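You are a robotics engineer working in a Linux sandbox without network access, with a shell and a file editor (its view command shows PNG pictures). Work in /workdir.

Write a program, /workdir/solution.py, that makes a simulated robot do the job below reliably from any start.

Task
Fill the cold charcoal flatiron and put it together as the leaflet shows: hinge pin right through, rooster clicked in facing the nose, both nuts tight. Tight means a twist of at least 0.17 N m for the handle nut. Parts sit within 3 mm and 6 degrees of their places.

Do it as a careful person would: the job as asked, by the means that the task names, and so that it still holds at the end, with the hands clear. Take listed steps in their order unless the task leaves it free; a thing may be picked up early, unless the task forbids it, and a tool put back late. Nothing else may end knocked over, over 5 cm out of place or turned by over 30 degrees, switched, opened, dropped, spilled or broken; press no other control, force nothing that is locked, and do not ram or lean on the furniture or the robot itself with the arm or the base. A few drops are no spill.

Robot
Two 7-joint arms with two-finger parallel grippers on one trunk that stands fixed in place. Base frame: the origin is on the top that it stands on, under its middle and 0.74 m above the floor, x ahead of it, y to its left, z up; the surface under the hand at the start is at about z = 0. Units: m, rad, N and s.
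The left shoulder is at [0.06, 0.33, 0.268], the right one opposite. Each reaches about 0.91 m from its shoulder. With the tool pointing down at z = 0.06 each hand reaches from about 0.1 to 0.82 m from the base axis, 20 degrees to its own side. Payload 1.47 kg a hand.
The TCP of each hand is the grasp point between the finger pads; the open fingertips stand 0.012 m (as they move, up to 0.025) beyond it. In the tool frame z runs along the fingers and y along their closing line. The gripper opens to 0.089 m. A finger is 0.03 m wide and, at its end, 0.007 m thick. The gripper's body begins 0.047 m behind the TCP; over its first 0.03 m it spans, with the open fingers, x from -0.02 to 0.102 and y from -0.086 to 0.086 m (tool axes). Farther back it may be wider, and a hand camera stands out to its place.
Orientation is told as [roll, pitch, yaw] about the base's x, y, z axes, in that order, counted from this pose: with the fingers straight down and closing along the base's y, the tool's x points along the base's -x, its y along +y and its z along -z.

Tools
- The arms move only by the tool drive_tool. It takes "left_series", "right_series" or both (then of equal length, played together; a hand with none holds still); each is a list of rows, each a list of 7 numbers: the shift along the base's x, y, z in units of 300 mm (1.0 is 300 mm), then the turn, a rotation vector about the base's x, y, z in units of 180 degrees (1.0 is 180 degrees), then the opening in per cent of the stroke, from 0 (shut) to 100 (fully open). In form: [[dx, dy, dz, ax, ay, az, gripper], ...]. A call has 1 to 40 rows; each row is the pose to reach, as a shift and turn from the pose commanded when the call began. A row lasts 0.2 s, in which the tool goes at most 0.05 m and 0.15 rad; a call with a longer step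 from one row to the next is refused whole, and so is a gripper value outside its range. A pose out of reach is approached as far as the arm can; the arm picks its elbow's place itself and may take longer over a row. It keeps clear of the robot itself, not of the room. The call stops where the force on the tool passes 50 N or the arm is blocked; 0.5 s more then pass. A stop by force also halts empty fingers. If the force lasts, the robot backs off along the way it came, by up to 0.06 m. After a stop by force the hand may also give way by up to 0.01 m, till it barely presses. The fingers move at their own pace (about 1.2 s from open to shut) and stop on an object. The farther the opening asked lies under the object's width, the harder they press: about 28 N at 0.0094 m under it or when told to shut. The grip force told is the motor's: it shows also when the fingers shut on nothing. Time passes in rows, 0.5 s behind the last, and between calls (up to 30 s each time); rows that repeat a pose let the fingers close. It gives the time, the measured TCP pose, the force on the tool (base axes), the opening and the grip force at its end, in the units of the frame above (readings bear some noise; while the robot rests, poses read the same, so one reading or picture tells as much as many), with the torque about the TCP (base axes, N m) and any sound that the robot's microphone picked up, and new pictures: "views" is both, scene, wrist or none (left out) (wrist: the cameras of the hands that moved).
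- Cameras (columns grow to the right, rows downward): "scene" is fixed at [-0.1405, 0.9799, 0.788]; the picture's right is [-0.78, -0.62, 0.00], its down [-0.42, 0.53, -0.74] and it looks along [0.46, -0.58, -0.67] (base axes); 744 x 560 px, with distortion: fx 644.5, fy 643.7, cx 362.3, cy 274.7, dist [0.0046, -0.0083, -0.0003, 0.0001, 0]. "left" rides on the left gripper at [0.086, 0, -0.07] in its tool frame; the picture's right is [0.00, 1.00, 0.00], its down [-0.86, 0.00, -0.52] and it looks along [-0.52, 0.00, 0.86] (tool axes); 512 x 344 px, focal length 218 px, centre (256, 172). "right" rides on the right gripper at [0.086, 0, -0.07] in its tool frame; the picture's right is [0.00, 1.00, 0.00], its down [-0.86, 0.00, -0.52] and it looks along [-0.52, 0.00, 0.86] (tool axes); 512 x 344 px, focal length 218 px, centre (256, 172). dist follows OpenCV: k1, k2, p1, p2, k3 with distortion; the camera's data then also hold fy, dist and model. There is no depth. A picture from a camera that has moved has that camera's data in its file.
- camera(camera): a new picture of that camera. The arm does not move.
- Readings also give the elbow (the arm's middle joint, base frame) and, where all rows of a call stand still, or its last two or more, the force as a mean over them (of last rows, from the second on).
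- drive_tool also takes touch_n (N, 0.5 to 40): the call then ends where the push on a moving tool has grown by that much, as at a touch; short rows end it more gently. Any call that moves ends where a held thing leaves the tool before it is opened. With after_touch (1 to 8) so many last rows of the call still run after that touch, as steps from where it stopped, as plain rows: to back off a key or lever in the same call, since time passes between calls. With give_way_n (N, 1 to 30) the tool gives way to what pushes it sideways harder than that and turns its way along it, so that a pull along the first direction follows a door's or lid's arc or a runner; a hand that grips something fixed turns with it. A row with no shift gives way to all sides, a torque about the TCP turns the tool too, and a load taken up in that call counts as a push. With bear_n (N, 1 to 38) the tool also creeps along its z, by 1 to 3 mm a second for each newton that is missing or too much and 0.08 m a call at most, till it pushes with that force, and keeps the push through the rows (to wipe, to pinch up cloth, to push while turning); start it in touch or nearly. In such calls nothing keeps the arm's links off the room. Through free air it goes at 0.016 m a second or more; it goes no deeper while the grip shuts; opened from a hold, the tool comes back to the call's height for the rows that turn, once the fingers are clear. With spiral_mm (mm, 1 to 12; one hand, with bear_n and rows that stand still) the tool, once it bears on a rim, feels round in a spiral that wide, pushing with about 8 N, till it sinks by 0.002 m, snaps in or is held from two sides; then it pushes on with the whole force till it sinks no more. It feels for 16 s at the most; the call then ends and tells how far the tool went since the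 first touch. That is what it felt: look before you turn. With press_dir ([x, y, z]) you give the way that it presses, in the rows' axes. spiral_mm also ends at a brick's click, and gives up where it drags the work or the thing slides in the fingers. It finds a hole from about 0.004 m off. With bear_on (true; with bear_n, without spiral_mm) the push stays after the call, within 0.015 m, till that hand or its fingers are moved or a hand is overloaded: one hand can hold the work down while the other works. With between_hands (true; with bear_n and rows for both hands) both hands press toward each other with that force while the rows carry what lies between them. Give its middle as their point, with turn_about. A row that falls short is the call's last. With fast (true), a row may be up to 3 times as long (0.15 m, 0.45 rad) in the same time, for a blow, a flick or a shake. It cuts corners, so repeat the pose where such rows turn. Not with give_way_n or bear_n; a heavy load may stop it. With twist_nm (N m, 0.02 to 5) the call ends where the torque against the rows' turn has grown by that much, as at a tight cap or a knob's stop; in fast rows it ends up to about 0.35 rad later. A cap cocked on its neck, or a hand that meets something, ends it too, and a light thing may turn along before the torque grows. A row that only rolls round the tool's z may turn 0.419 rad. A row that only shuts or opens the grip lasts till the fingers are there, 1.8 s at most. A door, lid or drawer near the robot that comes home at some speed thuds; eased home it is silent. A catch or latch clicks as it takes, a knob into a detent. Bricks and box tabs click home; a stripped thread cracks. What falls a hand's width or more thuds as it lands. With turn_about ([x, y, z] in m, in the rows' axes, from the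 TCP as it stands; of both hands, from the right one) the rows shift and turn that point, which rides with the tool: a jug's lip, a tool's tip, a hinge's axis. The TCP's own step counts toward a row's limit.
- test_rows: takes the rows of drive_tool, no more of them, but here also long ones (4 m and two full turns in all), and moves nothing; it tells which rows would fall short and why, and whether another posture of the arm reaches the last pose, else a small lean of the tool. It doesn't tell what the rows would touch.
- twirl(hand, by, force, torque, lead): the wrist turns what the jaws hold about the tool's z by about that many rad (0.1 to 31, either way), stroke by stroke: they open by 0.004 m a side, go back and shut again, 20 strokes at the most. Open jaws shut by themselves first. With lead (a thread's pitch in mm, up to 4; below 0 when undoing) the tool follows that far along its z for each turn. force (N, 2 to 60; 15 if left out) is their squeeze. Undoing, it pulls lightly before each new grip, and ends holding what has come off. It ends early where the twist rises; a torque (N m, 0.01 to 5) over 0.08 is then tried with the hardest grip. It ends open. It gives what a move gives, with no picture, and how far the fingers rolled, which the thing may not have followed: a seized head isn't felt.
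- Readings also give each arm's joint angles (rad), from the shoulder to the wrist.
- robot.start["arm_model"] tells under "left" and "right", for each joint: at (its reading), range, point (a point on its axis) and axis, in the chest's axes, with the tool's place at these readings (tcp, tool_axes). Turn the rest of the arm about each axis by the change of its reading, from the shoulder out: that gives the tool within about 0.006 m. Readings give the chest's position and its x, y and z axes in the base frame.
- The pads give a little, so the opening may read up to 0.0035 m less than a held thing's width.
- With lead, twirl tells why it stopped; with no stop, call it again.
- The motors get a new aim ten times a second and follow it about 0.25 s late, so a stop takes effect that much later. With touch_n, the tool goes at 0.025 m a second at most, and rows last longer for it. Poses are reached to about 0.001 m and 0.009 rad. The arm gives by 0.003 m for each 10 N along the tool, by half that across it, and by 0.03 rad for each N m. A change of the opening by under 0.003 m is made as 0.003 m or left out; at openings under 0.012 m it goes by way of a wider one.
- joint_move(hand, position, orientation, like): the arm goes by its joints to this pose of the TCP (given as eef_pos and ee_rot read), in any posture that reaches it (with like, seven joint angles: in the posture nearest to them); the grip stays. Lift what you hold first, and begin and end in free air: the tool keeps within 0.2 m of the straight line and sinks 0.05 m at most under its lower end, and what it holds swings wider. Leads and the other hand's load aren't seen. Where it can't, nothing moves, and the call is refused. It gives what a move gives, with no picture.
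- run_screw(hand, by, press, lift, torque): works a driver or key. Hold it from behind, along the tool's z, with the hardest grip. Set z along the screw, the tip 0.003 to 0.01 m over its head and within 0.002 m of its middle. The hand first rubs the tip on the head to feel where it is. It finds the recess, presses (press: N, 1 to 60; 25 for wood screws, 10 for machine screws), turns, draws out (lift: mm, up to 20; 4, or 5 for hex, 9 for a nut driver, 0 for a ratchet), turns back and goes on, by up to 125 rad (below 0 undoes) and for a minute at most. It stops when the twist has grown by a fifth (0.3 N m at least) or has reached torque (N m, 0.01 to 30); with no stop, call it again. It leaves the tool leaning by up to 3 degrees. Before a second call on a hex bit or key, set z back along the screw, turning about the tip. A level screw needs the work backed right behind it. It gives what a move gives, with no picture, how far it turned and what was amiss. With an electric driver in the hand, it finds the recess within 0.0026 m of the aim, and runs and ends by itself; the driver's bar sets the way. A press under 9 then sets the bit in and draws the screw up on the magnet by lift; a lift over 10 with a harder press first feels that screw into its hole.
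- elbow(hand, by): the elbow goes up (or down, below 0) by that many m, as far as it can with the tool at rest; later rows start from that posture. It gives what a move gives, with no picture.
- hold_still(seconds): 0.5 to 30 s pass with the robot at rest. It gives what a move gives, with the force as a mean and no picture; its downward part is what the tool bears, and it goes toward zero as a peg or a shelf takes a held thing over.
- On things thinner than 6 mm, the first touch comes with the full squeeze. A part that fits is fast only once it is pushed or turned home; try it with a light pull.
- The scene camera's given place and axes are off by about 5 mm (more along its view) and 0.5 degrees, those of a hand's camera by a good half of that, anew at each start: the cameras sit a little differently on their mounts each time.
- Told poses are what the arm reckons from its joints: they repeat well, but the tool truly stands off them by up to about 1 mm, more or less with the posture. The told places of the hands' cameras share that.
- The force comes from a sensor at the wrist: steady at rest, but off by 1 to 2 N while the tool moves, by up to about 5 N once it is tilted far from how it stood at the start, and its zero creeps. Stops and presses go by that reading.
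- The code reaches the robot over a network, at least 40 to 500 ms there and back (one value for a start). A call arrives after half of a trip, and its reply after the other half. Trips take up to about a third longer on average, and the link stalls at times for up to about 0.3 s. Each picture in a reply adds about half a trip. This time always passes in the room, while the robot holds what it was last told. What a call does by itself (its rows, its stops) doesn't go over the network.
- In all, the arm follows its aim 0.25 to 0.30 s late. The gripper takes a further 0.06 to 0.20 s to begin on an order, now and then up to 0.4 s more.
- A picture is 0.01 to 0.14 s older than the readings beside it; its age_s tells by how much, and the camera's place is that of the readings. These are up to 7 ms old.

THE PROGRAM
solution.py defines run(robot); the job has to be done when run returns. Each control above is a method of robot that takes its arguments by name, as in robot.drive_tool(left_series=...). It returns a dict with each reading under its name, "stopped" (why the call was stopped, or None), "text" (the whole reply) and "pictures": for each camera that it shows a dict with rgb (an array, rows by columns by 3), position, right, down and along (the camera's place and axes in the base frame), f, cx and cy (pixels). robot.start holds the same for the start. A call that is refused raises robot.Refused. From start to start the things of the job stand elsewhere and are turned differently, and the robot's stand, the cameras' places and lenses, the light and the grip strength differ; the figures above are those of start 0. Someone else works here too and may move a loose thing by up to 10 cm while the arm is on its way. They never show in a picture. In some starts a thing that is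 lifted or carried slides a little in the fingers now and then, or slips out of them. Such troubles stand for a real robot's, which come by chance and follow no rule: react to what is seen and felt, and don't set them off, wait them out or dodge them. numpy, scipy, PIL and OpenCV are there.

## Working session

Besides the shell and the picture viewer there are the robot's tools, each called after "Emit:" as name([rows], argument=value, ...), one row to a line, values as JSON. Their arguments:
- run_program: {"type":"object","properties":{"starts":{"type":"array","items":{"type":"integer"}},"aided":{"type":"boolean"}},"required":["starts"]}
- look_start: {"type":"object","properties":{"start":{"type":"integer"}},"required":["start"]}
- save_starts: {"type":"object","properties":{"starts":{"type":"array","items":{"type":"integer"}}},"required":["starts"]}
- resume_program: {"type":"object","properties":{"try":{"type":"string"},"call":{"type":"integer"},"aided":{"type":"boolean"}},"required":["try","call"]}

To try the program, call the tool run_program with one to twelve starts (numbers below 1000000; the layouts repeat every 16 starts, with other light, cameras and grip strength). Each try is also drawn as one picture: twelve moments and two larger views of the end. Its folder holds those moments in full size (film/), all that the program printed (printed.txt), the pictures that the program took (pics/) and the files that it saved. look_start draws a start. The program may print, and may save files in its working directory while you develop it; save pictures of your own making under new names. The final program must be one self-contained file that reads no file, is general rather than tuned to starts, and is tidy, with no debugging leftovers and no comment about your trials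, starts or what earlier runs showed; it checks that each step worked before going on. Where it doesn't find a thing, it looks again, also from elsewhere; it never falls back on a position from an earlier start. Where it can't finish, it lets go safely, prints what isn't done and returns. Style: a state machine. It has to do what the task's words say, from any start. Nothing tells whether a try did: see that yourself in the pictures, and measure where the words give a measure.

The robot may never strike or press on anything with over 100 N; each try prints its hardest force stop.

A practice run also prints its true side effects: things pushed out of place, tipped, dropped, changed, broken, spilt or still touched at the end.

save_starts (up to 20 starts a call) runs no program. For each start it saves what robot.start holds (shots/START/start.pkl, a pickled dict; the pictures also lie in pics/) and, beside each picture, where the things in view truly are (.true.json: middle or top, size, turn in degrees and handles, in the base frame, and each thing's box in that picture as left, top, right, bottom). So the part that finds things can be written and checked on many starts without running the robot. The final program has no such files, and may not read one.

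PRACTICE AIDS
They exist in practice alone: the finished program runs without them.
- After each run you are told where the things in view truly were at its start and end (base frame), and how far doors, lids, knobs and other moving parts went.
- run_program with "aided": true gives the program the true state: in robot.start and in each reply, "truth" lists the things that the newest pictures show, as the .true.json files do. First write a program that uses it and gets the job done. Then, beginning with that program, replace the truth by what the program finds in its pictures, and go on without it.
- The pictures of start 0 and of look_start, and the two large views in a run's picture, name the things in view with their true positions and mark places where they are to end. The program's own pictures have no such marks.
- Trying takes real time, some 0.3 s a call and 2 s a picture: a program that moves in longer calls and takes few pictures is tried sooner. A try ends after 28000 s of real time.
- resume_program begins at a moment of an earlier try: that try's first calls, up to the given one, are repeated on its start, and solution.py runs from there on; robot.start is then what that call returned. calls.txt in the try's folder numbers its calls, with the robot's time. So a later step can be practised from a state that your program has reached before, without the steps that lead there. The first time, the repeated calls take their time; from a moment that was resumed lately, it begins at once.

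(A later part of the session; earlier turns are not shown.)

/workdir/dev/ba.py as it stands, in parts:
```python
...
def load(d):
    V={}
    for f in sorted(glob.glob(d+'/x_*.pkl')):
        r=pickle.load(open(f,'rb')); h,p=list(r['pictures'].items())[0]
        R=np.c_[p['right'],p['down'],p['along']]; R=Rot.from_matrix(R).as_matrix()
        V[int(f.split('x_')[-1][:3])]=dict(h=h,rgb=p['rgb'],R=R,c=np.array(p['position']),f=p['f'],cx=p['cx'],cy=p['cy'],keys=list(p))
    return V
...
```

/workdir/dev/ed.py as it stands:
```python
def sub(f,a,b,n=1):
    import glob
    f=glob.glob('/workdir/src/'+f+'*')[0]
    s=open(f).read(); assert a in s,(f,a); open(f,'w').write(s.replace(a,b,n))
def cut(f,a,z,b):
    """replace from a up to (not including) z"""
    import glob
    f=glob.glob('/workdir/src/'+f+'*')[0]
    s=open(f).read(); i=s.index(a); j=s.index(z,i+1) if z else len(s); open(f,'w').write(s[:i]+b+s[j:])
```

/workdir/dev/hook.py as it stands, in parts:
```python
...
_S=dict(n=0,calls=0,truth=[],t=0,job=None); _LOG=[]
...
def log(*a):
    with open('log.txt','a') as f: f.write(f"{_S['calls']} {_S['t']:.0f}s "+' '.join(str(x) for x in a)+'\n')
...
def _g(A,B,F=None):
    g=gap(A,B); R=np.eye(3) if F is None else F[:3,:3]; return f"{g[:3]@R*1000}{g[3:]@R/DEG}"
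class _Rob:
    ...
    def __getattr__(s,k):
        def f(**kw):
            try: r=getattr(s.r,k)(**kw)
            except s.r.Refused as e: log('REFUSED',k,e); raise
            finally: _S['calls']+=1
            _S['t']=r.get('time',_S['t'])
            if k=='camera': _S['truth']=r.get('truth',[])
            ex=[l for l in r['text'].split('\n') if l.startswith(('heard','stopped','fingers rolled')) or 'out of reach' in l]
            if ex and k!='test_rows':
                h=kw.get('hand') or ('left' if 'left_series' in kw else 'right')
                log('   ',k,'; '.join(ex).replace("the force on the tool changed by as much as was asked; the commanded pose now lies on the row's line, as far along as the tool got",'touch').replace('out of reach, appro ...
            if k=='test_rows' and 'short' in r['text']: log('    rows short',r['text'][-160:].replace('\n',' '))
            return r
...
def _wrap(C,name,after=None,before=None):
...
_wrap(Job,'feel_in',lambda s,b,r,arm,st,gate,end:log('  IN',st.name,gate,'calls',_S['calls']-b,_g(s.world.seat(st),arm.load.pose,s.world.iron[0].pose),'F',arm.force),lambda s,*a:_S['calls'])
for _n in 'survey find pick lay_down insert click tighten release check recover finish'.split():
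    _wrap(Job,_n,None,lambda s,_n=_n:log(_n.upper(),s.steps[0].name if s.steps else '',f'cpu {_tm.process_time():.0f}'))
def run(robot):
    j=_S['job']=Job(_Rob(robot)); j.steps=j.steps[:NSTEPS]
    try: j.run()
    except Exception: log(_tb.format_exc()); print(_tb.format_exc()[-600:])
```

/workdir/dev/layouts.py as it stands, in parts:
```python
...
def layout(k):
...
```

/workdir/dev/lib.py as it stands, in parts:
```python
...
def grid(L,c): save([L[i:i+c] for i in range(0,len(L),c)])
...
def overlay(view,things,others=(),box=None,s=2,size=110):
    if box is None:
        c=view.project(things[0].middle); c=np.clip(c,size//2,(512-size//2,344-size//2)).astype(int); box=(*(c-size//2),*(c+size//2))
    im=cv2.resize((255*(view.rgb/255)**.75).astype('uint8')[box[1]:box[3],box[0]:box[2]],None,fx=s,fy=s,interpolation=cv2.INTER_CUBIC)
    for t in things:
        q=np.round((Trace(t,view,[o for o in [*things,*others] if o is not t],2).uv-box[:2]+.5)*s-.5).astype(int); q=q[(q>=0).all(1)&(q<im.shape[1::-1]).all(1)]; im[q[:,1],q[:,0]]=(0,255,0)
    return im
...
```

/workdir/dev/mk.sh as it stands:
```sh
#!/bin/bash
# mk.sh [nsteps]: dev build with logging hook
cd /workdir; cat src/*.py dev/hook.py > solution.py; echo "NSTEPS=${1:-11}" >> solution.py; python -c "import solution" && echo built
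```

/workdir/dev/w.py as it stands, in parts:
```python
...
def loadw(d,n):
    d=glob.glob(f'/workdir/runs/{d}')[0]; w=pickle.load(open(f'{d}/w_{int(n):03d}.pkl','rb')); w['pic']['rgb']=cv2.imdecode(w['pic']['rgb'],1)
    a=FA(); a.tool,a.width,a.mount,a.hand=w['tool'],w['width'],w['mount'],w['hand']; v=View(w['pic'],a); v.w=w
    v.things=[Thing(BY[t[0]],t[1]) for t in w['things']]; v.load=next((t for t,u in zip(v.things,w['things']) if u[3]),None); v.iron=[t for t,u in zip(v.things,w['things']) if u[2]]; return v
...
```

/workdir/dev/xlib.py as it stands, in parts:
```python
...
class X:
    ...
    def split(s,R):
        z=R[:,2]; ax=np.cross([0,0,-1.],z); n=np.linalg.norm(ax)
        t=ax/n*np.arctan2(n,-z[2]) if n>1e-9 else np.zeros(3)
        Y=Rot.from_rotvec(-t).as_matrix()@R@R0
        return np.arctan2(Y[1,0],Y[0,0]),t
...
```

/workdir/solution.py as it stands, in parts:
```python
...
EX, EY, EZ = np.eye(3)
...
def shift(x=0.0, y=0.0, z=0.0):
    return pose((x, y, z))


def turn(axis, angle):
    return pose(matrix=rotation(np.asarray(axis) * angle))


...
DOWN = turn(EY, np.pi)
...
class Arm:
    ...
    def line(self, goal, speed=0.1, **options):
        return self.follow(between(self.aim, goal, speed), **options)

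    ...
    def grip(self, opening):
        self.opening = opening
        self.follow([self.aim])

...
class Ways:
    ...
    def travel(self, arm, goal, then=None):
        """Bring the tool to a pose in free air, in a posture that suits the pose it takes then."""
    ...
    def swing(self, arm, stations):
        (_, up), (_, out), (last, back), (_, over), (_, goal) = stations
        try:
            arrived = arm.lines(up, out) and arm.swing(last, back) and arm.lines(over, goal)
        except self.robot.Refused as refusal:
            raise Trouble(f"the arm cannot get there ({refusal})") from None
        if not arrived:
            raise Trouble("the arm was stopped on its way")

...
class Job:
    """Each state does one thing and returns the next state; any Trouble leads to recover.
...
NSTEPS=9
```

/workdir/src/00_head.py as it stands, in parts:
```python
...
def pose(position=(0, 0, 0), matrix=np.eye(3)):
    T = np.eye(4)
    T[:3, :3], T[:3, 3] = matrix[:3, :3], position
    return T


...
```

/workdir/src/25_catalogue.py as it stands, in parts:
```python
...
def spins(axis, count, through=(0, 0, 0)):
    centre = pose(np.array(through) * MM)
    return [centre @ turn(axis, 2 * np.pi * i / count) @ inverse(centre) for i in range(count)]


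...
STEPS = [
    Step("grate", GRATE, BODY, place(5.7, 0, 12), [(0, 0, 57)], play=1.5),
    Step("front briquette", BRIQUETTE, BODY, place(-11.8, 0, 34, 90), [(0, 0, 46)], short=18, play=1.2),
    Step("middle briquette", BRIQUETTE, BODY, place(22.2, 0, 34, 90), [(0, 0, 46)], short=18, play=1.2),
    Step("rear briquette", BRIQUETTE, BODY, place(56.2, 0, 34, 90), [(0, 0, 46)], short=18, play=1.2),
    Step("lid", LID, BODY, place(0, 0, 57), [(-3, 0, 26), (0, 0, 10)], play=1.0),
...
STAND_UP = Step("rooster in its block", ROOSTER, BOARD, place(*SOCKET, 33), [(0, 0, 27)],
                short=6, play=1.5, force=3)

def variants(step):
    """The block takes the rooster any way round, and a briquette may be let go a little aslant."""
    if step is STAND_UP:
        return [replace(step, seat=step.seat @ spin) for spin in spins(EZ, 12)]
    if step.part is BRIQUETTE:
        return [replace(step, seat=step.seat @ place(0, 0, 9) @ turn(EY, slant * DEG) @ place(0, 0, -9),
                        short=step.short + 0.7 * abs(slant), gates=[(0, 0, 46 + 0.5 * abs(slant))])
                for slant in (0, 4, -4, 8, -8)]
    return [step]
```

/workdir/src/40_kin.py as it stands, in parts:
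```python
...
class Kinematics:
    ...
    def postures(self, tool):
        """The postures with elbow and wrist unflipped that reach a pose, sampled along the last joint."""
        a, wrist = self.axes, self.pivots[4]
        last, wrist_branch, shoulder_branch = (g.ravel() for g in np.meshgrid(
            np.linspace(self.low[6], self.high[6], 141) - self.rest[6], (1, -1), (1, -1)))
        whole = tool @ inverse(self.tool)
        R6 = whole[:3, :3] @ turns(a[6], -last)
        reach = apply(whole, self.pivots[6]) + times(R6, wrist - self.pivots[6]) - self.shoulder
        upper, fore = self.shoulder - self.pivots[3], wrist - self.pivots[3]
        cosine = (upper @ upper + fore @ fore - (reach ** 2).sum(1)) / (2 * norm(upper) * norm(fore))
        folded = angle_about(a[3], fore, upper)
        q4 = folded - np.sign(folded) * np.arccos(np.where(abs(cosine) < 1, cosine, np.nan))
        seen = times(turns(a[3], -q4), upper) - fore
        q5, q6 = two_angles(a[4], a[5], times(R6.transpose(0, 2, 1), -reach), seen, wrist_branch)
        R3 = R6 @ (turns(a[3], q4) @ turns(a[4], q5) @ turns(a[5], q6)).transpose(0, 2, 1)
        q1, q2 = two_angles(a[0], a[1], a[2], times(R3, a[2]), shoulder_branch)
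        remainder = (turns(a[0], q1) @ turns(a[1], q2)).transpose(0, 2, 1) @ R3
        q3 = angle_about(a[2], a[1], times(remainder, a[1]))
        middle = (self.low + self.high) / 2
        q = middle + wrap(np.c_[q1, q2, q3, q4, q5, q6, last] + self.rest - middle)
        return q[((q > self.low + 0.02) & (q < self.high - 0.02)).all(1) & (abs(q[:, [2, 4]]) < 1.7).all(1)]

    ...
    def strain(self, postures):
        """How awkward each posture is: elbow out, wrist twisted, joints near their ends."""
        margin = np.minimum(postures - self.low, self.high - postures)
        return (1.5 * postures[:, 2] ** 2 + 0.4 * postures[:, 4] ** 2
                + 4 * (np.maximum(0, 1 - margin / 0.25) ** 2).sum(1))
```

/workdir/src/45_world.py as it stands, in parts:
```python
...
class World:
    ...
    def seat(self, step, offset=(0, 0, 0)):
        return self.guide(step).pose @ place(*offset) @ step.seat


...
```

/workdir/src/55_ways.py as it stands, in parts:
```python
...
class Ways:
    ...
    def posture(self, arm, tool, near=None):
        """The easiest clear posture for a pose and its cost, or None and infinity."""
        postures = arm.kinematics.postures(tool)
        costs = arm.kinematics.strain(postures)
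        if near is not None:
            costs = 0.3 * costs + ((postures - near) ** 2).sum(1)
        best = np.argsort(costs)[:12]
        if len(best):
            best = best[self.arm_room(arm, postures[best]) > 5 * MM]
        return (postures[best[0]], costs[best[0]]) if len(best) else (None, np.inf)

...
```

```bash
cd /workdir && sed -n '1,3p;155,183p' runs/026_start11/calls.txt | cut -c1-100; grep -c . runs/026_start2/calls.txt; tail -2 runs/026_start2/calls.txt | cut -c1-100; grep -c REFUSED runs/026_start2/log.txt; tail -1 runs/026_start2/log.txt | cut -c1-80
cat > /tmp/t.py <<'E'
exec(open('/workdir/dev/layouts.py').read())
for k in (1,3,4,6,8,10,12,13):
    w,y=layout(k); print(k,w.board.pose[:2,3],end=' ')
w,y=layout(1); print()
for st in STEPS[1:4]:
  for s in variants(st):
    for g in st.part.holds[:2]:
        tool=w.seat(s,np.multiply(s.way,-s.short))@g.tool
        q,c=y.posture(y.arms[0],tool)
        if tool[0,2]<1e-3 and c<9: print(st.name[:5],round(np.degrees(tool[0,2])),round(tool[1,0]),q,round(c,1))
for st in STEPS[6:8]:
    for g in st.part.holds[:2]:
        tool=w.seat(st)@g.tool; print(st.name,y.posture(y.arms[0],tool))
print(y.arms[0].kinematics.low,y.arms[0].kinematics.high)
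E
python /tmp/t.py
```

```text
1 1.1 s hold_still
2 1.2 s camera
3 2.3 s hold_still
155 247.5 s drive_tool
156 248.6 s hold_still
157 248.6 s camera
158 248.9 s test_rows
159 250.6 s drive_tool
160 255.7 s joint_move
161 256.9 s drive_tool
162 258.0 s hold_still
163 258.1 s camera
164 260.2 s drive_tool
165 261.3 s hold_still
166 261.4 s camera
167 262.4 s drive_tool
168 267.0 s drive_tool
169 268.4 s drive_tool
170 269.8 s drive_tool
171 271.1 s drive_tool
172 273.1 s joint_move
173 274.5 s drive_tool
174 275.9 s drive_tool
175 277.0 s hold_still
176 277.1 s camera
177 278.4 s drive_tool
178 280.4 s joint_move
179 281.6 s drive_tool
180 282.7 s hold_still
181 282.8 s camera
182 283.8 s drive_tool
183 293.2 s drive_tool
188
187 309.3 s drive_tool
188 310.8 s drive_tool
31
218 311s REFUSED joint_move it found no way there; nothing moved
1 [0.29 0.3 ] 3 [0.29 0.3 ] 4 [0.29 0.3 ] 6 [0.29 0.3 ] 8 [0.29 0.3 ] 10 [0.29 0.3 ] 12 [0.29 0.3 ] 13 [0.29 0.3 ] 
front 0 -1 [ 1.03 -1.72 -1.17  3.07 -1.18  1.74 -0.61] 4.3
front 0 1 [ 1.03 -1.72 -1.17  3.07 -1.18  1.74  2.53] 4.3
front -8 -1 [ 0.04 -0.76  0.05  3.05  0.06  0.98 -1.53] 1.4
front -8 1 [ 0.04 -0.76  0.05  3.05  0.06  0.98  1.61] 1.4
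middl 0 -1 [ 1.27 -1.77 -1.2   3.04 -1.22  1.81 -0.39] 3.9
middl 0 1 [ 1.27 -1.77 -1.2   3.04 -1.22  1.8   2.75] 3.9
middl -4 -1 [ 0.38 -0.83 -0.16  3.1  -0.13  0.93 -1.22] 2.4
middl -4 1 [ 0.38 -0.83 -0.16  3.1  -0.13  0.93  1.92] 2.4
middl -8 -1 [ 0.19 -0.72  0.07  3.04  0.1   0.96 -1.4 ] 1.1
middl -8 1 [ 0.19 -0.72  0.07  3.04  0.1   0.96  1.75] 1.1
rear  -4 -1 [ 0.36 -0.75  0.06  3.07  0.09  0.88 -1.22] 1.7
rear  -4 1 [ 0.36 -0.75  0.07  3.07  0.09  0.88  1.92] 1.7
rear  -8 -1 [ 0.33 -0.66  0.07  3.01  0.12  0.93 -1.27] 0.6
rear  -8 1 [ 0.33 -0.66  0.07  3.01  0.12  0.93  1.88] 0.6
rooster (None, inf)
heat shield (None, inf)
heat shield (None, inf)
[-3.05 -2.02 -3.05 -0.05 -3.05 -1.66 -3.05] [3.05 2.06 3.05 3.16 3.05 3.11 3.05]
```

```bash
cd /workdir && cat > /tmp/e.py <<'E'
exec(open('/workdir/dev/ed.py').read())
sub('55','''        (_, up), (_, out), (last, back), (_, over), (_, goal) = stations
        try:''','''        (_, up), (_, out), (last, back), (_, over), (_, goal) = stations
        arm.haven = None
        try:''')
s=open('dev/hook.py').read()
s=s.replace("""            finally: _S['calls']+=1
""","""            _S['calls']+=1
""")
s=s.replace("""for _n in 'survey find pick lay_down insert click tighten release check recover finish'.split():
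    _wrap(Job,_n,None,lambda s,_n=_n:log(_n.upper(),s.steps[0].name if s.steps else '',f'cpu {_tm.process_time():.0f}'))
def run(robot):
    j=_S['job']=Job(_Rob(robot)); j.steps=j.steps[:NSTEPS]
    try: j.run()
""","""_G={k:v for k,v in globals().items() if isinstance(v,(Part,Step))}; _G.update({f'step{i}':s for i,s in enumerate(STEPS)})
class _P(_pk.Pickler):
    def persistent_id(s,o): return 'robot' if isinstance(o,_Rob) else next((k for k,v in _G.items() if v is o),None) if isinstance(o,(Part,Step)) else None
class _U(_pk.Unpickler):
    def persistent_load(s,k): return _G[k]
    def find_class(s,m,n): return globals()[n] if m==__name__ else super().find_class(m,n)
def _state(s,n):
    log(n.upper(),s.steps[0].name if s.steps else '',f'cpu {_tm.process_time():.0f}')
    import sys,types
    m=sys.modules.setdefault(__name__,types.ModuleType(__name__)); m.__dict__.update({k:v for k,v in globals().items() if isinstance(v,type)})
    with open(f"s_{_S['calls']}_{n}.pkl",'wb') as f: _P(f).dump(s)
for _n in 'survey find pick lay_down insert click tighten release check recover finish adjust press'.split():
    if hasattr(Job,_n): _wrap(Job,_n,None,lambda s,_n=_n:_state(s,_n))
RESUME=EXPERIMENT=None
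def run(robot):
    _G['robot']=_Rob(robot)
    j=_S['job']=Job(_G['robot']); j.steps=j.steps[:NSTEPS]
    try:
        if RESUME:
            j.__dict__.update(_U(open(RESUME,'rb')).load().__dict__); _,c,n=RESUME.split('/')[-1][:-4].split('_',2); _S['calls']=int(c)
            j.steps=STEPS[STEPS.index(j.steps[0]):NSTEPS] if j.steps else []
            def first(): del j.survey; return getattr(j,n)
            j.survey=first
        EXPERIMENT(j) if EXPERIMENT else j.run()
""")
open('dev/hook.py','w').write(s)
open('dev/mk.sh','w').write('''#!/bin/bash
# mk.sh [nsteps] [RUN/s_CALL_state] [experiment.py]: dev build with logging hook
cd /workdir; cat src/*.py dev/hook.py > solution.py; echo "NSTEPS=${1:-11}" >> solution.py
[ -n "$2" ] && { ls runs/$2.pkl; echo "RESUME='/workdir/runs/$2.pkl'" >> solution.py; }
[ -n "$3" ] && cat $3 >> solution.py
python -c "import solution" && echo built
''')
E
python /tmp/e.py
cat > /tmp/x.py <<'E'
def EXPERIMENT(j):
    np.set_printoptions(precision=2)
    a=j.ways.arms[0]; j.world.unseen=.13
    a.grip(0)
    for y,zs in((.312,(.13,.11,.095,.078)),(.383,(.13,.12,.111)),(.244,(.11,.078))):
        T=shift(.242,y,.24)@turn(EZ,np.pi/2)@DOWN
        j.ways.travel(a,T)
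        for z in zs:
            G=shift(z=z-.24)@T
            ok=a.line(G,.02); print(y,z,ok,_g(G,a.tool),a.posture,a.force)
        a.line(T,.05)
E
dev/mk.sh 11 "" /tmp/x.py
```

```text
built
```

Emit:
run_program(starts=[10], aided=true)

```text
start 10: the program ran to its end; ended at 50 s after 16 calls; force stops 0; side effects: none; picture: runs/027_start10/film.png
truly, at the start (base frame, m): fire grate middle [0.158, 0.59, 0.025], turned 78.0 degrees; charcoal briquette middle [0.257, 0.582, 0.021], turned 154.0 degrees; charcoal briquette middle [0.397, 0.399, 0.021], turned 156.0 degrees; charcoal briquette middle [0.099, 0.428, 0.012], turned -47.0 degrees; flatiron lid middle [0.182, 0.034, 0.061], turned -135.0 degrees; hinge pin middle [0.372, 0.145, 0.026], turned -90.0 degrees; heat shield middle [0.393, 0.255, 0.015], turned -74.0 degrees; wooden handle middle [0.327, 0.025, 0.02], turned -90.0 degrees; rooster latch middle [0.364, 0.496, 0.017], turned -35.0 degrees; handle nut middle [0.44, 0.094, 0.011], turned 145.0 degrees; handle nut middle [0.499, -0.048, 0.007], turned 168.0 degrees; folded orange pouch middle [0.11, 0.865, 0.009], turned -96.0 degrees; coiled strap middle [0.011, 0.881, 0.009], turned 90.0 degrees; folded green pouch middle [0.21, 0.9, 0.009], turned -86.0 degrees; charcoal flatiron leaflet middle [0.574, 0.308, 0.133], turned -90.0 degrees; pink mailer right inner wall middle [0.06, 1.006, 0.002], turned to 0.0 degrees (shut 90.0, open 0.0)
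truly, at the end (base frame, m): fire grate middle [0.158, 0.59, 0.025], turned 78.0 degrees; charcoal briquette middle [0.257, 0.582, 0.021], turned 154.0 degrees; charcoal briquette middle [0.397, 0.399, 0.021], turned 156.0 degrees; charcoal briquette middle [0.099, 0.428, 0.012], turned -47.0 degrees; flatiron lid middle [0.182, 0.034, 0.061], turned -135.0 degrees; hinge pin middle [0.372, 0.145, 0.026], turned -90.0 degrees; heat shield middle [0.393, 0.255, 0.015], turned -74.0 degrees; wooden handle middle [0.327, 0.025, 0.02], turned -90.0 degrees; rooster latch middle [0.364, 0.496, 0.017], turned -35.0 degrees; handle nut middle [0.44, 0.094, 0.011], turned 145.0 degrees; handle nut middle [0.499, -0.048, 0.007], turned 168.0 degrees; flatiron body middle [0.242, 0.299, 0.05], turned -90.0 degrees; charcoal flatiron work board middle [0.292, 0.3, 0.017], turned -90.0 degrees; charcoal flatiron leaflet middle [0.574, 0.308, 0.133], turned -90.0 degrees
truly, parts that move: pink mailer right inner wall turns from 90 (shut) to 0 (open) degrees: 0 at the start, 0 to 0 on the way, 0 at the end
0.312 0.13 True [-0.1  0.  -0.3][ 0.23 -0.11  0.13] [ 0.12 -1.1  -0.02  3.1  -0.02  1.14 -1.45] [0.2 0.1 0.3]
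0.312 0.11 True [ 0.   0.2 -0.1][ 0.23 -0.11  0.13] [ 0.12 -1.06 -0.02  3.14 -0.03  1.06 -1.45] [ 0.  -0.2  0.1]
0.312 0.095 True [-0.3 -0.2 -0.5][0.11 0.   0.01] [ 0.36 -1.06 -0.39  3.16 -0.4   1.03 -1.2 ] [-0.1  0.   0.3]
0.312 0.078 True [0.5 0.4 0.1][-0.11 -0.    0.07] [ 0.57 -1.09 -0.75  3.16 -0.76  1.08 -0.99] [ 0.1 -0.1  0.4]
0.383 0.13 True [-0.2  0.3  0.1][ 0.06 -0.   -0.1 ] [-0.26 -1.05 -0.03  3.08 -0.03  1.11 -1.83] [ 0.5 -0.1  0.3]
0.383 0.12 True [-0.6  0.   0.2][ 0.06 -0.   -0.1 ] [-0.26 -1.03 -0.03  3.1  -0.04  1.07 -1.83] [ 0.1  0.2 -0.1]
0.383 0.111 True [-0.1  0.2  0.3][ 0.06 -0.   -0.1 ] [-0.26 -1.01 -0.04  3.12 -0.04  1.03 -1.83] [-0.1  0.2 -0.2]
0.244 0.11 True [ 0.2 -0.2 -0.4][ 0.06 -0.   -0.1 ] [ 0.45 -0.91 -0.01  3.09 -0.01  0.96 -1.12] [ 0.  -0.2  0.1]
0.244 0.078 True [-0.2  0.1 -0. ][ 0.06 -0.   -0.1 ] [ 0.45 -0.8  -0.01  3.15 -0.01  0.79 -1.12] [ 0.1  0.3 -0.2]
```

```bash
cd /workdir && cat > /tmp/e.py <<'E'
exec(open('/workdir/dev/ed.py').read())
sub('40','''((q > self.low + 0.02) & (q < self.high - 0.02))''','''((q > self.low) & (q < self.high))''')
sub('40','''                + 4 * (np.maximum(0, 1 - margin / 0.25) ** 2).sum(1))''','''                + np.maximum(0, 1 - margin / 0.25) ** 2 @ (4, 4, 4, 0.7, 4, 4, 5))''')
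sub('55','''costs = 0.3 * costs + ((postures - near) ** 2).sum(1)''','''costs = costs + np.maximum(0, abs(postures - near).max(1) - 0.7) ** 2''')
cut('25','def variants','', '''def variants(step):
    """The block takes the rooster any way round."""
    return [replace(step, seat=step.seat @ spin) for spin in spins(EZ, 12)] if step is STAND_UP else [step]
''')
E
python /tmp/e.py; dev/mk.sh 9
```

```text
built
```

Emit:
run_program(starts=[2,10], aided=true)

```text
start 2: the program ran to its end; ended at 855 s after 551 calls; force stops 0; side effects: none; picture: runs/028_start2/film.png
truly, at the start (base frame, m): fire grate middle [0.199, 0.522, 0.023], turned 36.0 degrees; charcoal briquette middle [0.389, 0.446, 0.021], turned -46.0 degrees; charcoal briquette middle [0.31, 0.577, 0.021], turned -176.0 degrees; charcoal briquette middle [0.208, 0.285, 0.021], turned -21.0 degrees; flatiron lid middle [0.218, 0.058, 0.061], turned 69.0 degrees; hinge pin middle [0.422, 0.145, 0.026], turned -90.0 degrees; heat shield middle [0.423, 0.218, 0.015], turned 179.0 degrees; wooden handle middle [0.377, 0.025, 0.02], turned -90.0 degrees; rooster latch middle [0.452, 0.516, 0.017], turned 151.0 degrees; handle nut middle [0.516, -0.004, 0.007], turned -73.0 degrees; handle nut middle [0.465, -0.026, 0.016], turned -95.0 degrees; charcoal flatiron leaflet middle [0.618, 0.316, 0.133], turned -93.0 degrees; charcoal flatiron work board middle [0.342, 0.3, 0.017], turned -90.0 degrees; flatiron body middle [0.292, 0.299, 0.05], turned -90.0 degrees
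truly, at the end (base frame, m): flatiron lid middle [0.288, 0.305, 0.118], turned -90.0 degrees; hinge pin middle [0.282, 0.21, 0.079], turned -92.0 degrees; heat shield middle [0.423, 0.218, 0.015], turned 179.0 degrees; wooden handle middle [0.377, 0.025, 0.02], turned -90.0 degrees; rooster latch middle [0.29, 0.382, 0.096], turned -89.0 degrees; handle nut middle [0.516, -0.004, 0.007], turned -73.0 degrees; handle nut middle [0.465, -0.026, 0.016], turned -95.0 degrees
truly, parts that move: pink mailer right inner wall turns from 90 (shut) to 0 (open) degrees: 0 at the start, 0 to 0 on the way, 0 at the end
pick: the rooster is not where it was
pick: the rooster is not where it was
click: the rooster has not clicked in
recover: there is no place to lay the rooster down
recover: there is no place to lay the rooster down
recover: there is no place to lay the rooster down
recover: there is no place to lay the rooster down
not done: rooster, heat shield, handle

start 10: the program ran to its end; ended at 16541 s after 8865 calls; force stops 0; side effects: none; picture: runs/028_start10/film.png
truly, at the start (base frame, m): fire grate middle [0.158, 0.59, 0.025], turned 78.0 degrees; charcoal briquette middle [0.257, 0.582, 0.021], turned 154.0 degrees; charcoal briquette middle [0.397, 0.399, 0.021], turned 156.0 degrees; charcoal briquette middle [0.099, 0.428, 0.012], turned -47.0 degrees; flatiron lid middle [0.182, 0.034, 0.061], turned -135.0 degrees; hinge pin middle [0.372, 0.145, 0.026], turned -90.0 degrees; heat shield middle [0.393, 0.255, 0.015], turned -74.0 degrees; wooden handle middle [0.327, 0.025, 0.02], turned -90.0 degrees; rooster latch middle [0.364, 0.496, 0.017], turned -35.0 degrees; handle nut middle [0.44, 0.094, 0.011], turned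 145.0 degrees; handle nut middle [0.499, -0.048, 0.007], turned 168.0 degrees; folded orange pouch middle [0.11, 0.865, 0.009], turned -96.0 degrees; coiled strap middle [0.011, 0.881, 0.009], turned 90.0 degrees; folded green pouch middle [0.21, 0.9, 0.009], turned -86.0 degrees; charcoal flatiron leaflet middle [0.574, 0.308, 0.133], turned -90.0 degrees; pink mailer right inner wall middle [0.06, 1.006, 0.002], turned to 0.0 degrees (shut 90.0, open 0.0)
truly, at the end (base frame, m): fire grate middle [0.243, 0.295, 0.039], turned -90.0 degrees; charcoal briquette middle [0.213, 0.578, 0.021], turned 21.0 degrees; charcoal briquette middle [0.252, 0.459, 0.021], turned 157.0 degrees; charcoal briquette middle [0.292, 0.62, 0.021], turned -136.0 degrees; flatiron lid middle [0.182, 0.034, 0.061], turned -135.0 degrees; hinge pin middle [0.372, 0.145, 0.026], turned -90.0 degrees; heat shield middle [0.393, 0.255, 0.015], turned -74.0 degrees; wooden handle middle [0.327, 0.025, 0.02], turned -90.0 degrees; rooster latch middle [0.364, 0.496, 0.017], turned -35.0 degrees; handle nut middle [0.442, 0.094, 0.009], turned 156.0 degrees; handle nut middle [0.499, -0.048, 0.007], turned 168.0 degrees; folded orange pouch middle [0.11, 0.865, 0.009], turned -96.0 degrees; folded green pouch middle [0.21, 0.9, 0.009], turned -86.0 degrees; coiled strap middle [0.011, 0.881, 0.009], turned 90.0 degrees
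truly, parts that move: pink mailer right inner wall turns from 90 (shut) to 0 (open) degrees: 0 at the start, 0 to 0 on the way, 0 at the end
pick: the briquette does not sit in the fingers as it should
pick: a pose is out of reach
pick: the briquette does not sit in the fingers as it should
lay_down: the arm cannot get there (it found no way there; nothing moved)
pick: the briquette does not sit in the fingers as it should
pick: a pose is out of reach
pick: a pose is out of reach
not done: front briquette, middle briquette, rear briquette, lid, hinge pin, rooster, heat shield, handle
```

```bash
cd /workdir; grep -E "FITTED" runs/028_start2/log.txt | cut -c1-200; sed -n '/FIND lid/,$p' runs/028_start2/log.txt | cut -c1-190 | grep -v "RELEASE\|CHECK" | head -80; echo; grep -E "plan|TROUBLE" runs/028_start10/log.txt | cut -c1-150 | head -8; grep TROUBLE runs/028_start10/log.txt | cut -c1-150
```

```text
136 224s   v33 FITTED grate True [0.57, 0.56] [0.  0.4 0.2][ 0.  -0.1 -0.3] TRUE d=[ 0.4 -0.4  0.2] yaw -90/-90 tilt 0/0
179 283s   v41 FITTED front briquette True [0.59, 0.59] [ 0.2  2.9 -0. ][-0.  -0.  -0.1] TRUE d=[-0.2 -0.1 -0. ] yaw -0/-90 tilt 0/0
251 403s   v53 FITTED middle briquette True [0.59, 0.6] [-0.3  0.5 -0. ][-0.  0. -2.] TRUE d=[-0.5 -0.5  0. ] yaw -2/88 tilt 0/0
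294 466s   v61 FITTED rear briquette True [0.69, 0.65] [-1.6 -0.4 -0. ][0.  0.  0.6] TRUE d=[-0.4 -0.5  0. ] yaw 0/90 tilt 0/0
347 538s   v71 FITTED lid True [0.56, 0.58] [ 0.   0.5 -0.4][ 0.2 -0.   0.1] TRUE d=[-0.3  0.6 -0.9] yaw -90/-90 tilt 0/0
412 632s   v81 FITTED hinge pin True [0.45, 0.45] [-0.6 -0.5  0. ][ 0.  -0.   0.1] TRUE d=[0.2 0.3 1. ] yaw 0/-89 tilt 0/90
294 466s FIND lid cpu 44
304 477s   v63 in_place True [0.54] [-0. -0. -0.][ 0. -0. -0.] TRUE d=[-0.7 -1.3 -0.6] yaw 69/69 tilt 0/0
304 477s   v63 inspect lid True 0.54 [217.3  56.7  60.4] TRUE d=[-0.7 -1.3 -0.6] yaw 69/69 tilt 0/0
304 477s   plan left lid 0.0+0.0 open 33,33 lean 0 cpu 0 
304 477s PICK lid cpu 45
310 486s   v64 in_place True [0.55] [ 0.   0.4 -0.1][ 0.1 -0.   0.1] TRUE d=[-0.7 -1.  -0.7] yaw 69/69 tilt 0/0
315 496s   v65 load [0.62, 0.62] [-0.4  0.2  0.6][-0.6 -0.  -0.1] w 0.0108 TRUE d=[-0.4 -1.7 -0. ] yaw 69/69 tilt 1/1
315 496s INSERT lid cpu 46
316 496s     rows short  25, 26, 27, 28, 29, 30 (row 25: joint 2, 7 at its end (1 is at the shoulder); short by 0.003 m and 1.868 rad; another posture of the arm reaches the last pose)
321 505s   v66 load [0.6, 0.6] [4.3 0.4 0.2][-0.3  1.2  3.6] w 0.0108 TRUE d=[-0.6  1.  -0.2] yaw -94/-94 tilt 1/1
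321 505s   v66 guide 0.63 [-0.6 -0.2  0. ][-0.  -0.   0.1] TRUE d=[-0.1  1.  -0.5] yaw -90/-90 tilt 0/0
324 508s   v67 load [0.59, 0.59] [ 0.  -0.1 -0. ][0.  0.1 0. ] w 0.0108 TRUE d=[-0.4  0.9  0. ] yaw -90/-90 tilt 0/0
324 508s   v67 guide 0.62 [ 0.2 -0.1 -0. ][-0. -0. -0.] TRUE d=[-0.2  0.8 -0.5] yaw -90/-90 tilt 0/0
326 513s   IN lid (-3, 0, 26) calls 2 [-3.4 -1.3  8.5][-0.4  0.3  0.5] F [ 0.2  0.4 -5.5]
328 514s   v68 load [0.59, 0.6] [-0.1 -0.   0. ][-0.   0.1  0. ] w 0.0108 TRUE d=[-1.2  1.3 -0.8] yaw -90/-90 tilt 0/1
328 514s   v68 guide 0.5 [ 0.1 -0.2 -0. ][-0.   0.   0.1] TRUE d=[-0.4  0.7 -0.5] yaw -90/-90 tilt 0/0
331 517s   v69 load [0.6, 0.6] [-0. -0.  0.][-0. -0.  0.] w 0.0108 TRUE d=[-1.1  1.3 -0.6] yaw -90/-90 tilt 0/0
331 517s   v69 guide 0.54 [-0.   0.1  0. ][-0.   0.  -0.2] TRUE d=[-0.2  0.7 -0.5] yaw -90/-90 tilt 0/0
333 520s     drive_tool stopped in row 9 (left hand): touch F [0.4, 0.5, -5.7] z 0.128 w 0.0108
334 522s   IN lid (0, 0, 10) calls 3 [-0.2 -0.2  0.3][0.2 0.1 0.1] F [ 0.4  0.5 -5.9]
347 538s   v71 guide 0.59 [0.4 0.5 0. ][ 0.   0.  -0.2] TRUE d=[ 0.3  0.3 -0.5] yaw -90/-90 tilt 0/0
347 538s   v71 FITTED lid True [0.56, 0.58] [ 0.   0.5 -0.4][ 0.2 -0.   0.1] TRUE d=[-0.3  0.6 -0.9] yaw -90/-90 tilt 0/0
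347 538s FIND hinge pin cpu 47
357 552s   v73 in_place True [0.6] [-0.1  0.   0. ][ 0. -0.  0.] TRUE d=[ 0.5 -0.2  0.4] yaw -0/-90 tilt 35/91
357 552s   v73 inspect hinge pin True 0.6 [422.5 144.8  26.4] TRUE d=[ 0.5 -0.2  0.4] yaw -0/-90 tilt 35/91
357 552s   plan left hinge pin 0.0+1.7 open 37,37 lean 0 cpu 0 
357 552s PICK hinge pin cpu 48
363 564s   v74 in_place True [0.46] [ 0.3 -0.1  0. ][-0.   0.   0.1] TRUE d=[ 0.8 -0.3  0.4] yaw 0/-90 tilt 35/91
368 571s   v75 load [0.4, 0.4] [ 0.4 -0.   0. ][-0.   0.1  0. ] w 0.0155 TRUE d=[ 0.2 -0.5  0. ] yaw -0/-90 tilt 34/90
368 571s INSERT hinge pin cpu 48
372 578s   v76 load [0.56, 0.57] [ 0.3  0.2 -0.1][-0.  -0.2 -0.1] w 0.0155 TRUE d=[0.7 0.4 0.9] yaw -0/-90 tilt 0/90
372 578s   v76 guide 0.5 [-0.4 -0.3 -0. ][ 0.  -0.   0.3] TRUE d=[-0.   0.7 -0.5] yaw -90/-90 tilt 0/0
375 581s   v77 load [0.5, 0.52] [ 0.  -0.1 -0.1][ 0.  -0.2  0. ] w 0.0155 TRUE d=[-0.1 -0.4  0.9] yaw -0/-90 tilt 0/90
375 581s   v77 guide 0.45 [ 0.5 -0.9 -0. ][ 0.   0.  -0.4] TRUE d=[-0.9  0.3 -0.5] yaw -90/-90 tilt 0/0
378 583s   v78 load [0.5, 0.54] [ 0.1 -0.1 -0.1][ 0.  -0.1  0. ] w 0.0155 TRUE d=[ 0.1 -0.3  0.3] yaw -1/-91 tilt 0/90
378 583s   v78 guide 0.46 [ 1.  -0.2 -0. ][0.  0.  0.2] TRUE d=[-1.2 -0.8 -0.5] yaw -90/-90 tilt 0/0
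381 585s   v79 load [0.51, 0.54] [ 0.1  0.  -0.1][-0.  -0.1  0. ] w 0.0155 TRUE d=[-0.   0.   0.2] yaw -1/-91 tilt 0/90
381 585s   v79 guide 0.41 [ 0.5 -0.3 -0. ][0.  0.  0.1] TRUE d=[-1.5 -1.2 -0.5] yaw -90/-90 tilt 0/0
383 594s     drive_tool stopped in row 35 (left hand): touch F [1.6, 2.2, 0.1] z 0.0969 w 0.0155
387 598s     drive_tool stopped in row 3 (left hand): touch F [1.6, 2.0, 0.3] z 0.0964 w 0.0155
391 602s     drive_tool stopped in row 3 (left hand): touch F [2.5, 5.0, 2.4] z 0.0965 w 0.0155
395 607s     drive_tool stopped in row 3 (left hand): touch F [1.1, 1.9, 0.8] z 0.0965 w 0.0155
399 613s   IN hinge pin (0, -52, 0) calls 18 [-0.5  0.7  0.7][-0.3 -0.1  0.1] F [ 0.   1.3 -2. ]
412 632s   v81 guide 0.45 [-1.  1.  0.][0.  0.  0.3] TRUE d=[-0.4 -0.3 -0.5] yaw -90/-90 tilt 0/0
412 632s   v81 FITTED hinge pin True [0.45, 0.45] [-0.6 -0.5  0. ][ 0.  -0.   0.1] TRUE d=[0.2 0.3 1. ] yaw 0/-89 tilt 0/90
412 632s FIND rooster cpu 49
422 649s   v83 in_place True [0.46] [0.  0.1 0. ][ 0. -0.  0.] TRUE d=[ 0.1 -0.   0. ] yaw 151/151 tilt 98/98
422 649s   v83 inspect rooster True 0.46 [452.1 515.   17. ] TRUE d=[ 0.1 -0.   0. ] yaw 151/151 tilt 98/98
422 649s   plan left rooster in its block 0.8+1.2 open 58,58 lean 36 cpu 1 
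422 649s PICK rooster cpu 50
428 659s   v84 in_place False [0.19] [0. 0. 0.][0. 0. 0.] TRUE d=[ 0.1 -0.   0. ] yaw 151/151 tilt 98/98
428 659s TROUBLE pick the rooster is not where it was [0.46, 0.19]
428 659s RECOVER rooster cpu 50
429 660s FIND rooster cpu 50
440 677s   v86 in_place True [0.46] [ 0.  0. -0.][-0. -0.  0.] TRUE d=[ 0.   0.1 -0.1] yaw 151/151 tilt 98/98
440 677s   v86 inspect rooster True 0.47 [452.  515.1  16.9] TRUE d=[ 0.   0.1 -0.1] yaw 151/151 tilt 98/98
440 677s   plan left rooster in its block 1.0+0.9 open 58,58 lean 48 cpu 1 
440 677s PICK rooster cpu 51
446 687s   v87 in_place False [0.23] [0. 0. 0.][0. 0. 0.] TRUE d=[ 0.   0.1 -0.1] yaw 151/151 tilt 98/98
446 687s TROUBLE pick the rooster is not where it was [0.46, 0.23]
446 687s RECOVER rooster cpu 51
447 689s FIND rooster cpu 51
458 706s   v89 in_place True [0.46] [0. 0. 0.][-0. -0.  0.] TRUE d=[0.1 0.2 0. ] yaw 151/151 tilt 98/98
458 706s   v89 inspect rooster True 0.46 [452.1 515.2  17. ] TRUE d=[0.1 0.2 0. ] yaw 151/151 tilt 98/98
458 706s   plan left rooster in its block 1.0+0.9 open 58,58 lean 48 cpu 1 
458 706s PICK rooster cpu 52
464 720s   v90 in_place True [0.52] [ 0.4  0.3 -0. ][-0.  -0.  -0.1] TRUE d=[0.5 0.4 0. ] yaw 151/151 tilt 98/98
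469 727s   v91 load [0.48, 0.52] [0.1 0.  0. ][ 0.  -0.1 -0. ] w 0.0371 TRUE d=[0.7 0.2 0.2] yaw 151/151 tilt 98/98
469 727s INSERT rooster cpu 52
474 740s   v92 load [0.45, 0.46] [ 0.6  0.2 -0. ][ 0.1  0.2 -0.2] w 0.0367 TRUE d=[ 1.  -0.5 -0.5] yaw -30/-31 tilt 0/0
474 740s   v92 guide 0.7 [0.4 0.  0. ][ 0.   0.  -0.2] TRUE d=[-0.1 -0.9 -0.5] yaw -90/-90 tilt 0/0
477 743s   v93 load [0.44, 0.44] [ 0.1  0.  -0. ][ 0.1  0.1 -0.1] w 0.0367 TRUE d=[ 0.7 -0.4 -0.1] yaw -30/-31 tilt 0/1
477 743s   v93 guide 0.71 [-0.1 -0.4 -0. ][ 0. -0. -0.] TRUE d=[-0.5 -0.8 -0.5] yaw -90/-90 tilt 0/0
479 748s   IN rooster in its block (0, 0, 27) calls 2 [0.1 0.7 5.1][ 0.2  0.2 -0.2] F [ 1.1  0.1 -0.3]
481 751s FIND rooster cpu 53
492 768s   v95 in_place True [0.44] [-0. -0.  0.][ 0. -0.  0.] TRUE d=[-0.8 -0.3  0. ] yaw -29/-29 tilt 1/0
492 768s   v95 inspect rooster True 0.45 [417.2 418.7  43. ] TRUE d=[-0.8 -0.3  0. ] yaw -29/-29 tilt 1/0
492 768s   plan left rooster 0.2+0.1 open 30,30 lean 1 cpu 0 
492 768s PICK rooster cpu 53
498 777s   v96 in_place True [0.47] [ 0.1 -0.1  0. ][ 0. -0.  0.] TRUE d=[-0.8 -0.5  0.1] yaw -29/-29 tilt 1/0

46 58s TROUBLE travel no clear way for the arm [0.1, 0.14]
46 58s TROUBLE travel no clear way for the arm [0.1, 0.14]
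46 58s TROUBLE travel no clear way for the arm [0.1, 0.14]
46 58s TROUBLE travel no clear way for the arm [0.1, 0.14]
46 58s TROUBLE travel no clear way for the arm [0.1, 0.14]
46 58s TROUBLE travel no clear way for the arm [0.1, 0.14]
46 58s TROUBLE travel no clear way for the arm [0.1, 0.14]
46 58s TROUBLE travel no clear way for the arm [0.1, 0.14]
46 58s TROUBLE travel no clear way for the arm [0.1, 0.14]
46 58s TROUBLE travel no clear way for the arm [0.1, 0.14]
46 58s TROUBLE travel no clear way for the arm [0.1, 0.14]
46 58s TROUBLE travel no clear way for the arm [0.1, 0.14]
46 58s TROUBLE travel no clear way for the arm [0.1, 0.14]
46 58s TROUBLE travel no clear way for the arm [0.1, 0.14]
46 58s TROUBLE travel no clear way for the arm [0.1, 0.14]
46 58s TROUBLE travel no clear way for the arm [0.1, 0.14]
46 58s TROUBLE travel no clear way for the arm [0.1, 0.14]
140 219s TROUBLE see_load the briquette does not sit in the fingers as it should [0.13, 0.17]
2703 4906s TROUBLE travel a pose is out of reach [0.46, 0.46]
2896 5240s TROUBLE see_load the briquette does not sit in the fingers as it should [0.23, 0.3]
4176 7593s TROUBLE travel the arm cannot get there (it found no way there; nothing moved) [0.63, 0.84]
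6062 11168s TROUBLE see_load the briquette does not sit in the fingers as it should [0.21, 0.27]
8793 16408s TROUBLE travel a pose is out of reach [0.49, 0.49]
8862 16536s TROUBLE travel a pose is out of reach [0.49, 0.49]
```

```bash
cd /workdir && sed -n '/^498 /,$p' runs/028_start2/log.txt | cut -c1-190 | head -20; grep -E "plan" runs/028_start10/log.txt | cut -c1-150 | head -4; sed -n '/^1[0-4][0-9] /p' runs/028_start10/log.txt | cut -c1-170| tail -8; ls -l --time-style=full-iso runs/028_start2/w_00[1].pkl runs/028_start2/w_096.pkl runs/028_start10/w_096.pkl runs/028_start10/w_196.pkl runs/028_start10/w_996.pkl | cut -c30-; du -sh runs; df -h /workdir | tail -1
cat > /tmp/t.py <<'E'
__name__='x'; exec(open('/workdir/dev/w.py').read())
L=[]
for d,n in [('028_start2',84),('028_start2',87),('028_start2',90),('028_start2',79),('028_start10',33),('028_start10',32)]:
    v=loadw(d,n); L.append(overlay(v,[t for t in v.things if t.part.name!='robot' and n==79],[],(106,70,406,310) if n!=79 else (0,0,512,344),1.7 if n!=79 else 1))
grid(L,3)
E
python /tmp/t.py
```

```text
498 777s   v96 in_place True [0.47] [ 0.1 -0.1  0. ][ 0. -0.  0.] TRUE d=[-0.8 -0.5  0.1] yaw -29/-29 tilt 1/0
503 785s   v97 load [0.45, 0.46] [-0.3 -0.  -0. ][ 0.  -0.5  0. ] w 0.0079 TRUE d=[-0.6 -0.7  0.3] yaw -29/-29 tilt 0/0
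503 785s INSERT rooster cpu 54
507 791s   v98 load [0.36, 0.37] [-0.3  0.  -0. ][-0.  -0.4 -0. ] w 0.0079 TRUE d=[ 0.3 -1.  -0. ] yaw -89/-89 tilt 1/0
507 791s   v98 guide 0.63 [ 0.8  1.1 -0. ][0.  0.  0.3] TRUE d=[-0.  -0.7 -0.9] yaw -89/-90 tilt 0/0
510 794s   v99 load [0.39, 0.37] [0. 0. 0.][-0.  0. -0.] w 0.0079 TRUE d=[ 0.5 -0.4 -0.6] yaw -89/-89 tilt 0/0
510 794s   v99 guide 0.57 [ 0.3  0.1 -0. ][0.  0.  0.2] TRUE d=[ 0.1 -1.  -0.9] yaw -89/-90 tilt 0/0
512 799s     drive_tool stopped in row 14 (left hand): touch F [0.6, 1.2, 0.6] z 0.1219 w 0.0079
516 804s     drive_tool stopped in row 3 (left hand): touch F [1.7, 0.6, -0.2] z 0.1229 w 0.0079
520 809s     drive_tool stopped in row 5 (left hand): touch F [0.4, 1.5, -0.3] z 0.1224 w 0.0079
524 813s     drive_tool stopped in row 5 (left hand): touch F [0.6, 1.5, 0.3] z 0.123 w 0.0079
528 818s     drive_tool stopped in row 3 (left hand): touch F [0.6, 1.4, -0.7] z 0.1244 w 0.0079
532 822s     drive_tool stopped in row 6 (left hand): touch F [0.7, 0.4, 0.1] z 0.121 w 0.0079
536 828s     drive_tool stopped in row 10 (left hand): touch F [0.8, 0.1, 0.5] z 0.1118 w 0.0079
537 829s   IN rooster (0, 0, 26) calls 27 [-1.  -0.5  1.5][-0.  -0.4 -0.2] F [1.  0.4 0.5]
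537 829s CLICK rooster cpu 54
542 836s     drive_tool heard: snap F [-8.1, -1.0, 20.5] z 0.1107 w 0.0079
544 839s TROUBLE click the rooster has not clicked in [0.37, 0.58]
544 839s RECOVER rooster cpu 54
545 841s     drive_tool heard: pop F [0.8, 0.8, -0.3] z 0.1565 w 0.0079
81 126s   plan left grate 0.6+0.7 open 26,26 lean 22 cpu 0 
129 199s   plan left None 0.7+0.5 open 48,48 lean 30 cpu 5 [331.9 580.1  21.2]
158 252s   plan left None 0.0+0.0 open 48,48 lean 0 cpu 6 [291.9 620.1  21.2]
186 302s   plan left None 0.0+0.0 open 76,76 lean 0 cpu 5 [252.  -19.9  20.8]
129 199s PICK front briquette cpu 39
135 212s   v32 in_place True [0.3] [-0.4 -0.1 -0.1][ 0. -0. -0.] TRUE d=[-0.9 -1.  -0.3] yaw 43/-47 tilt 0/0
140 219s TROUBLE see_load the briquette does not sit in the fingers as it should [0.13, 0.17]
140 219s RECOVER front briquette cpu 39
141 220s LAY_DOWN front briquette cpu 44
144 235s     drive_tool stopped in row 18 (left hand): touch F [-1.7, -0.1, 2.5] z 0.0411 w 0.0278
145 236s RELEASE front briquette cpu 44
147 239s FIND front briquette cpu 44
55 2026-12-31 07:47:13.800222034 +0000 runs/028_start10/w_096.pkl
84 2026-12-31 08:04:38.427865838 +0000 runs/028_start10/w_196.pkl
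95 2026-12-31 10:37:49.736394946 +0000 runs/028_start10/w_996.pkl
10 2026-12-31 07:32:24.688890737 +0000 runs/028_start2/w_001.pkl
75 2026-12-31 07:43:06.128595127 +0000 runs/028_start2/w_096.pkl
2.3G	runs
/dev/vda        252G  3.9G   78G   5% /
```

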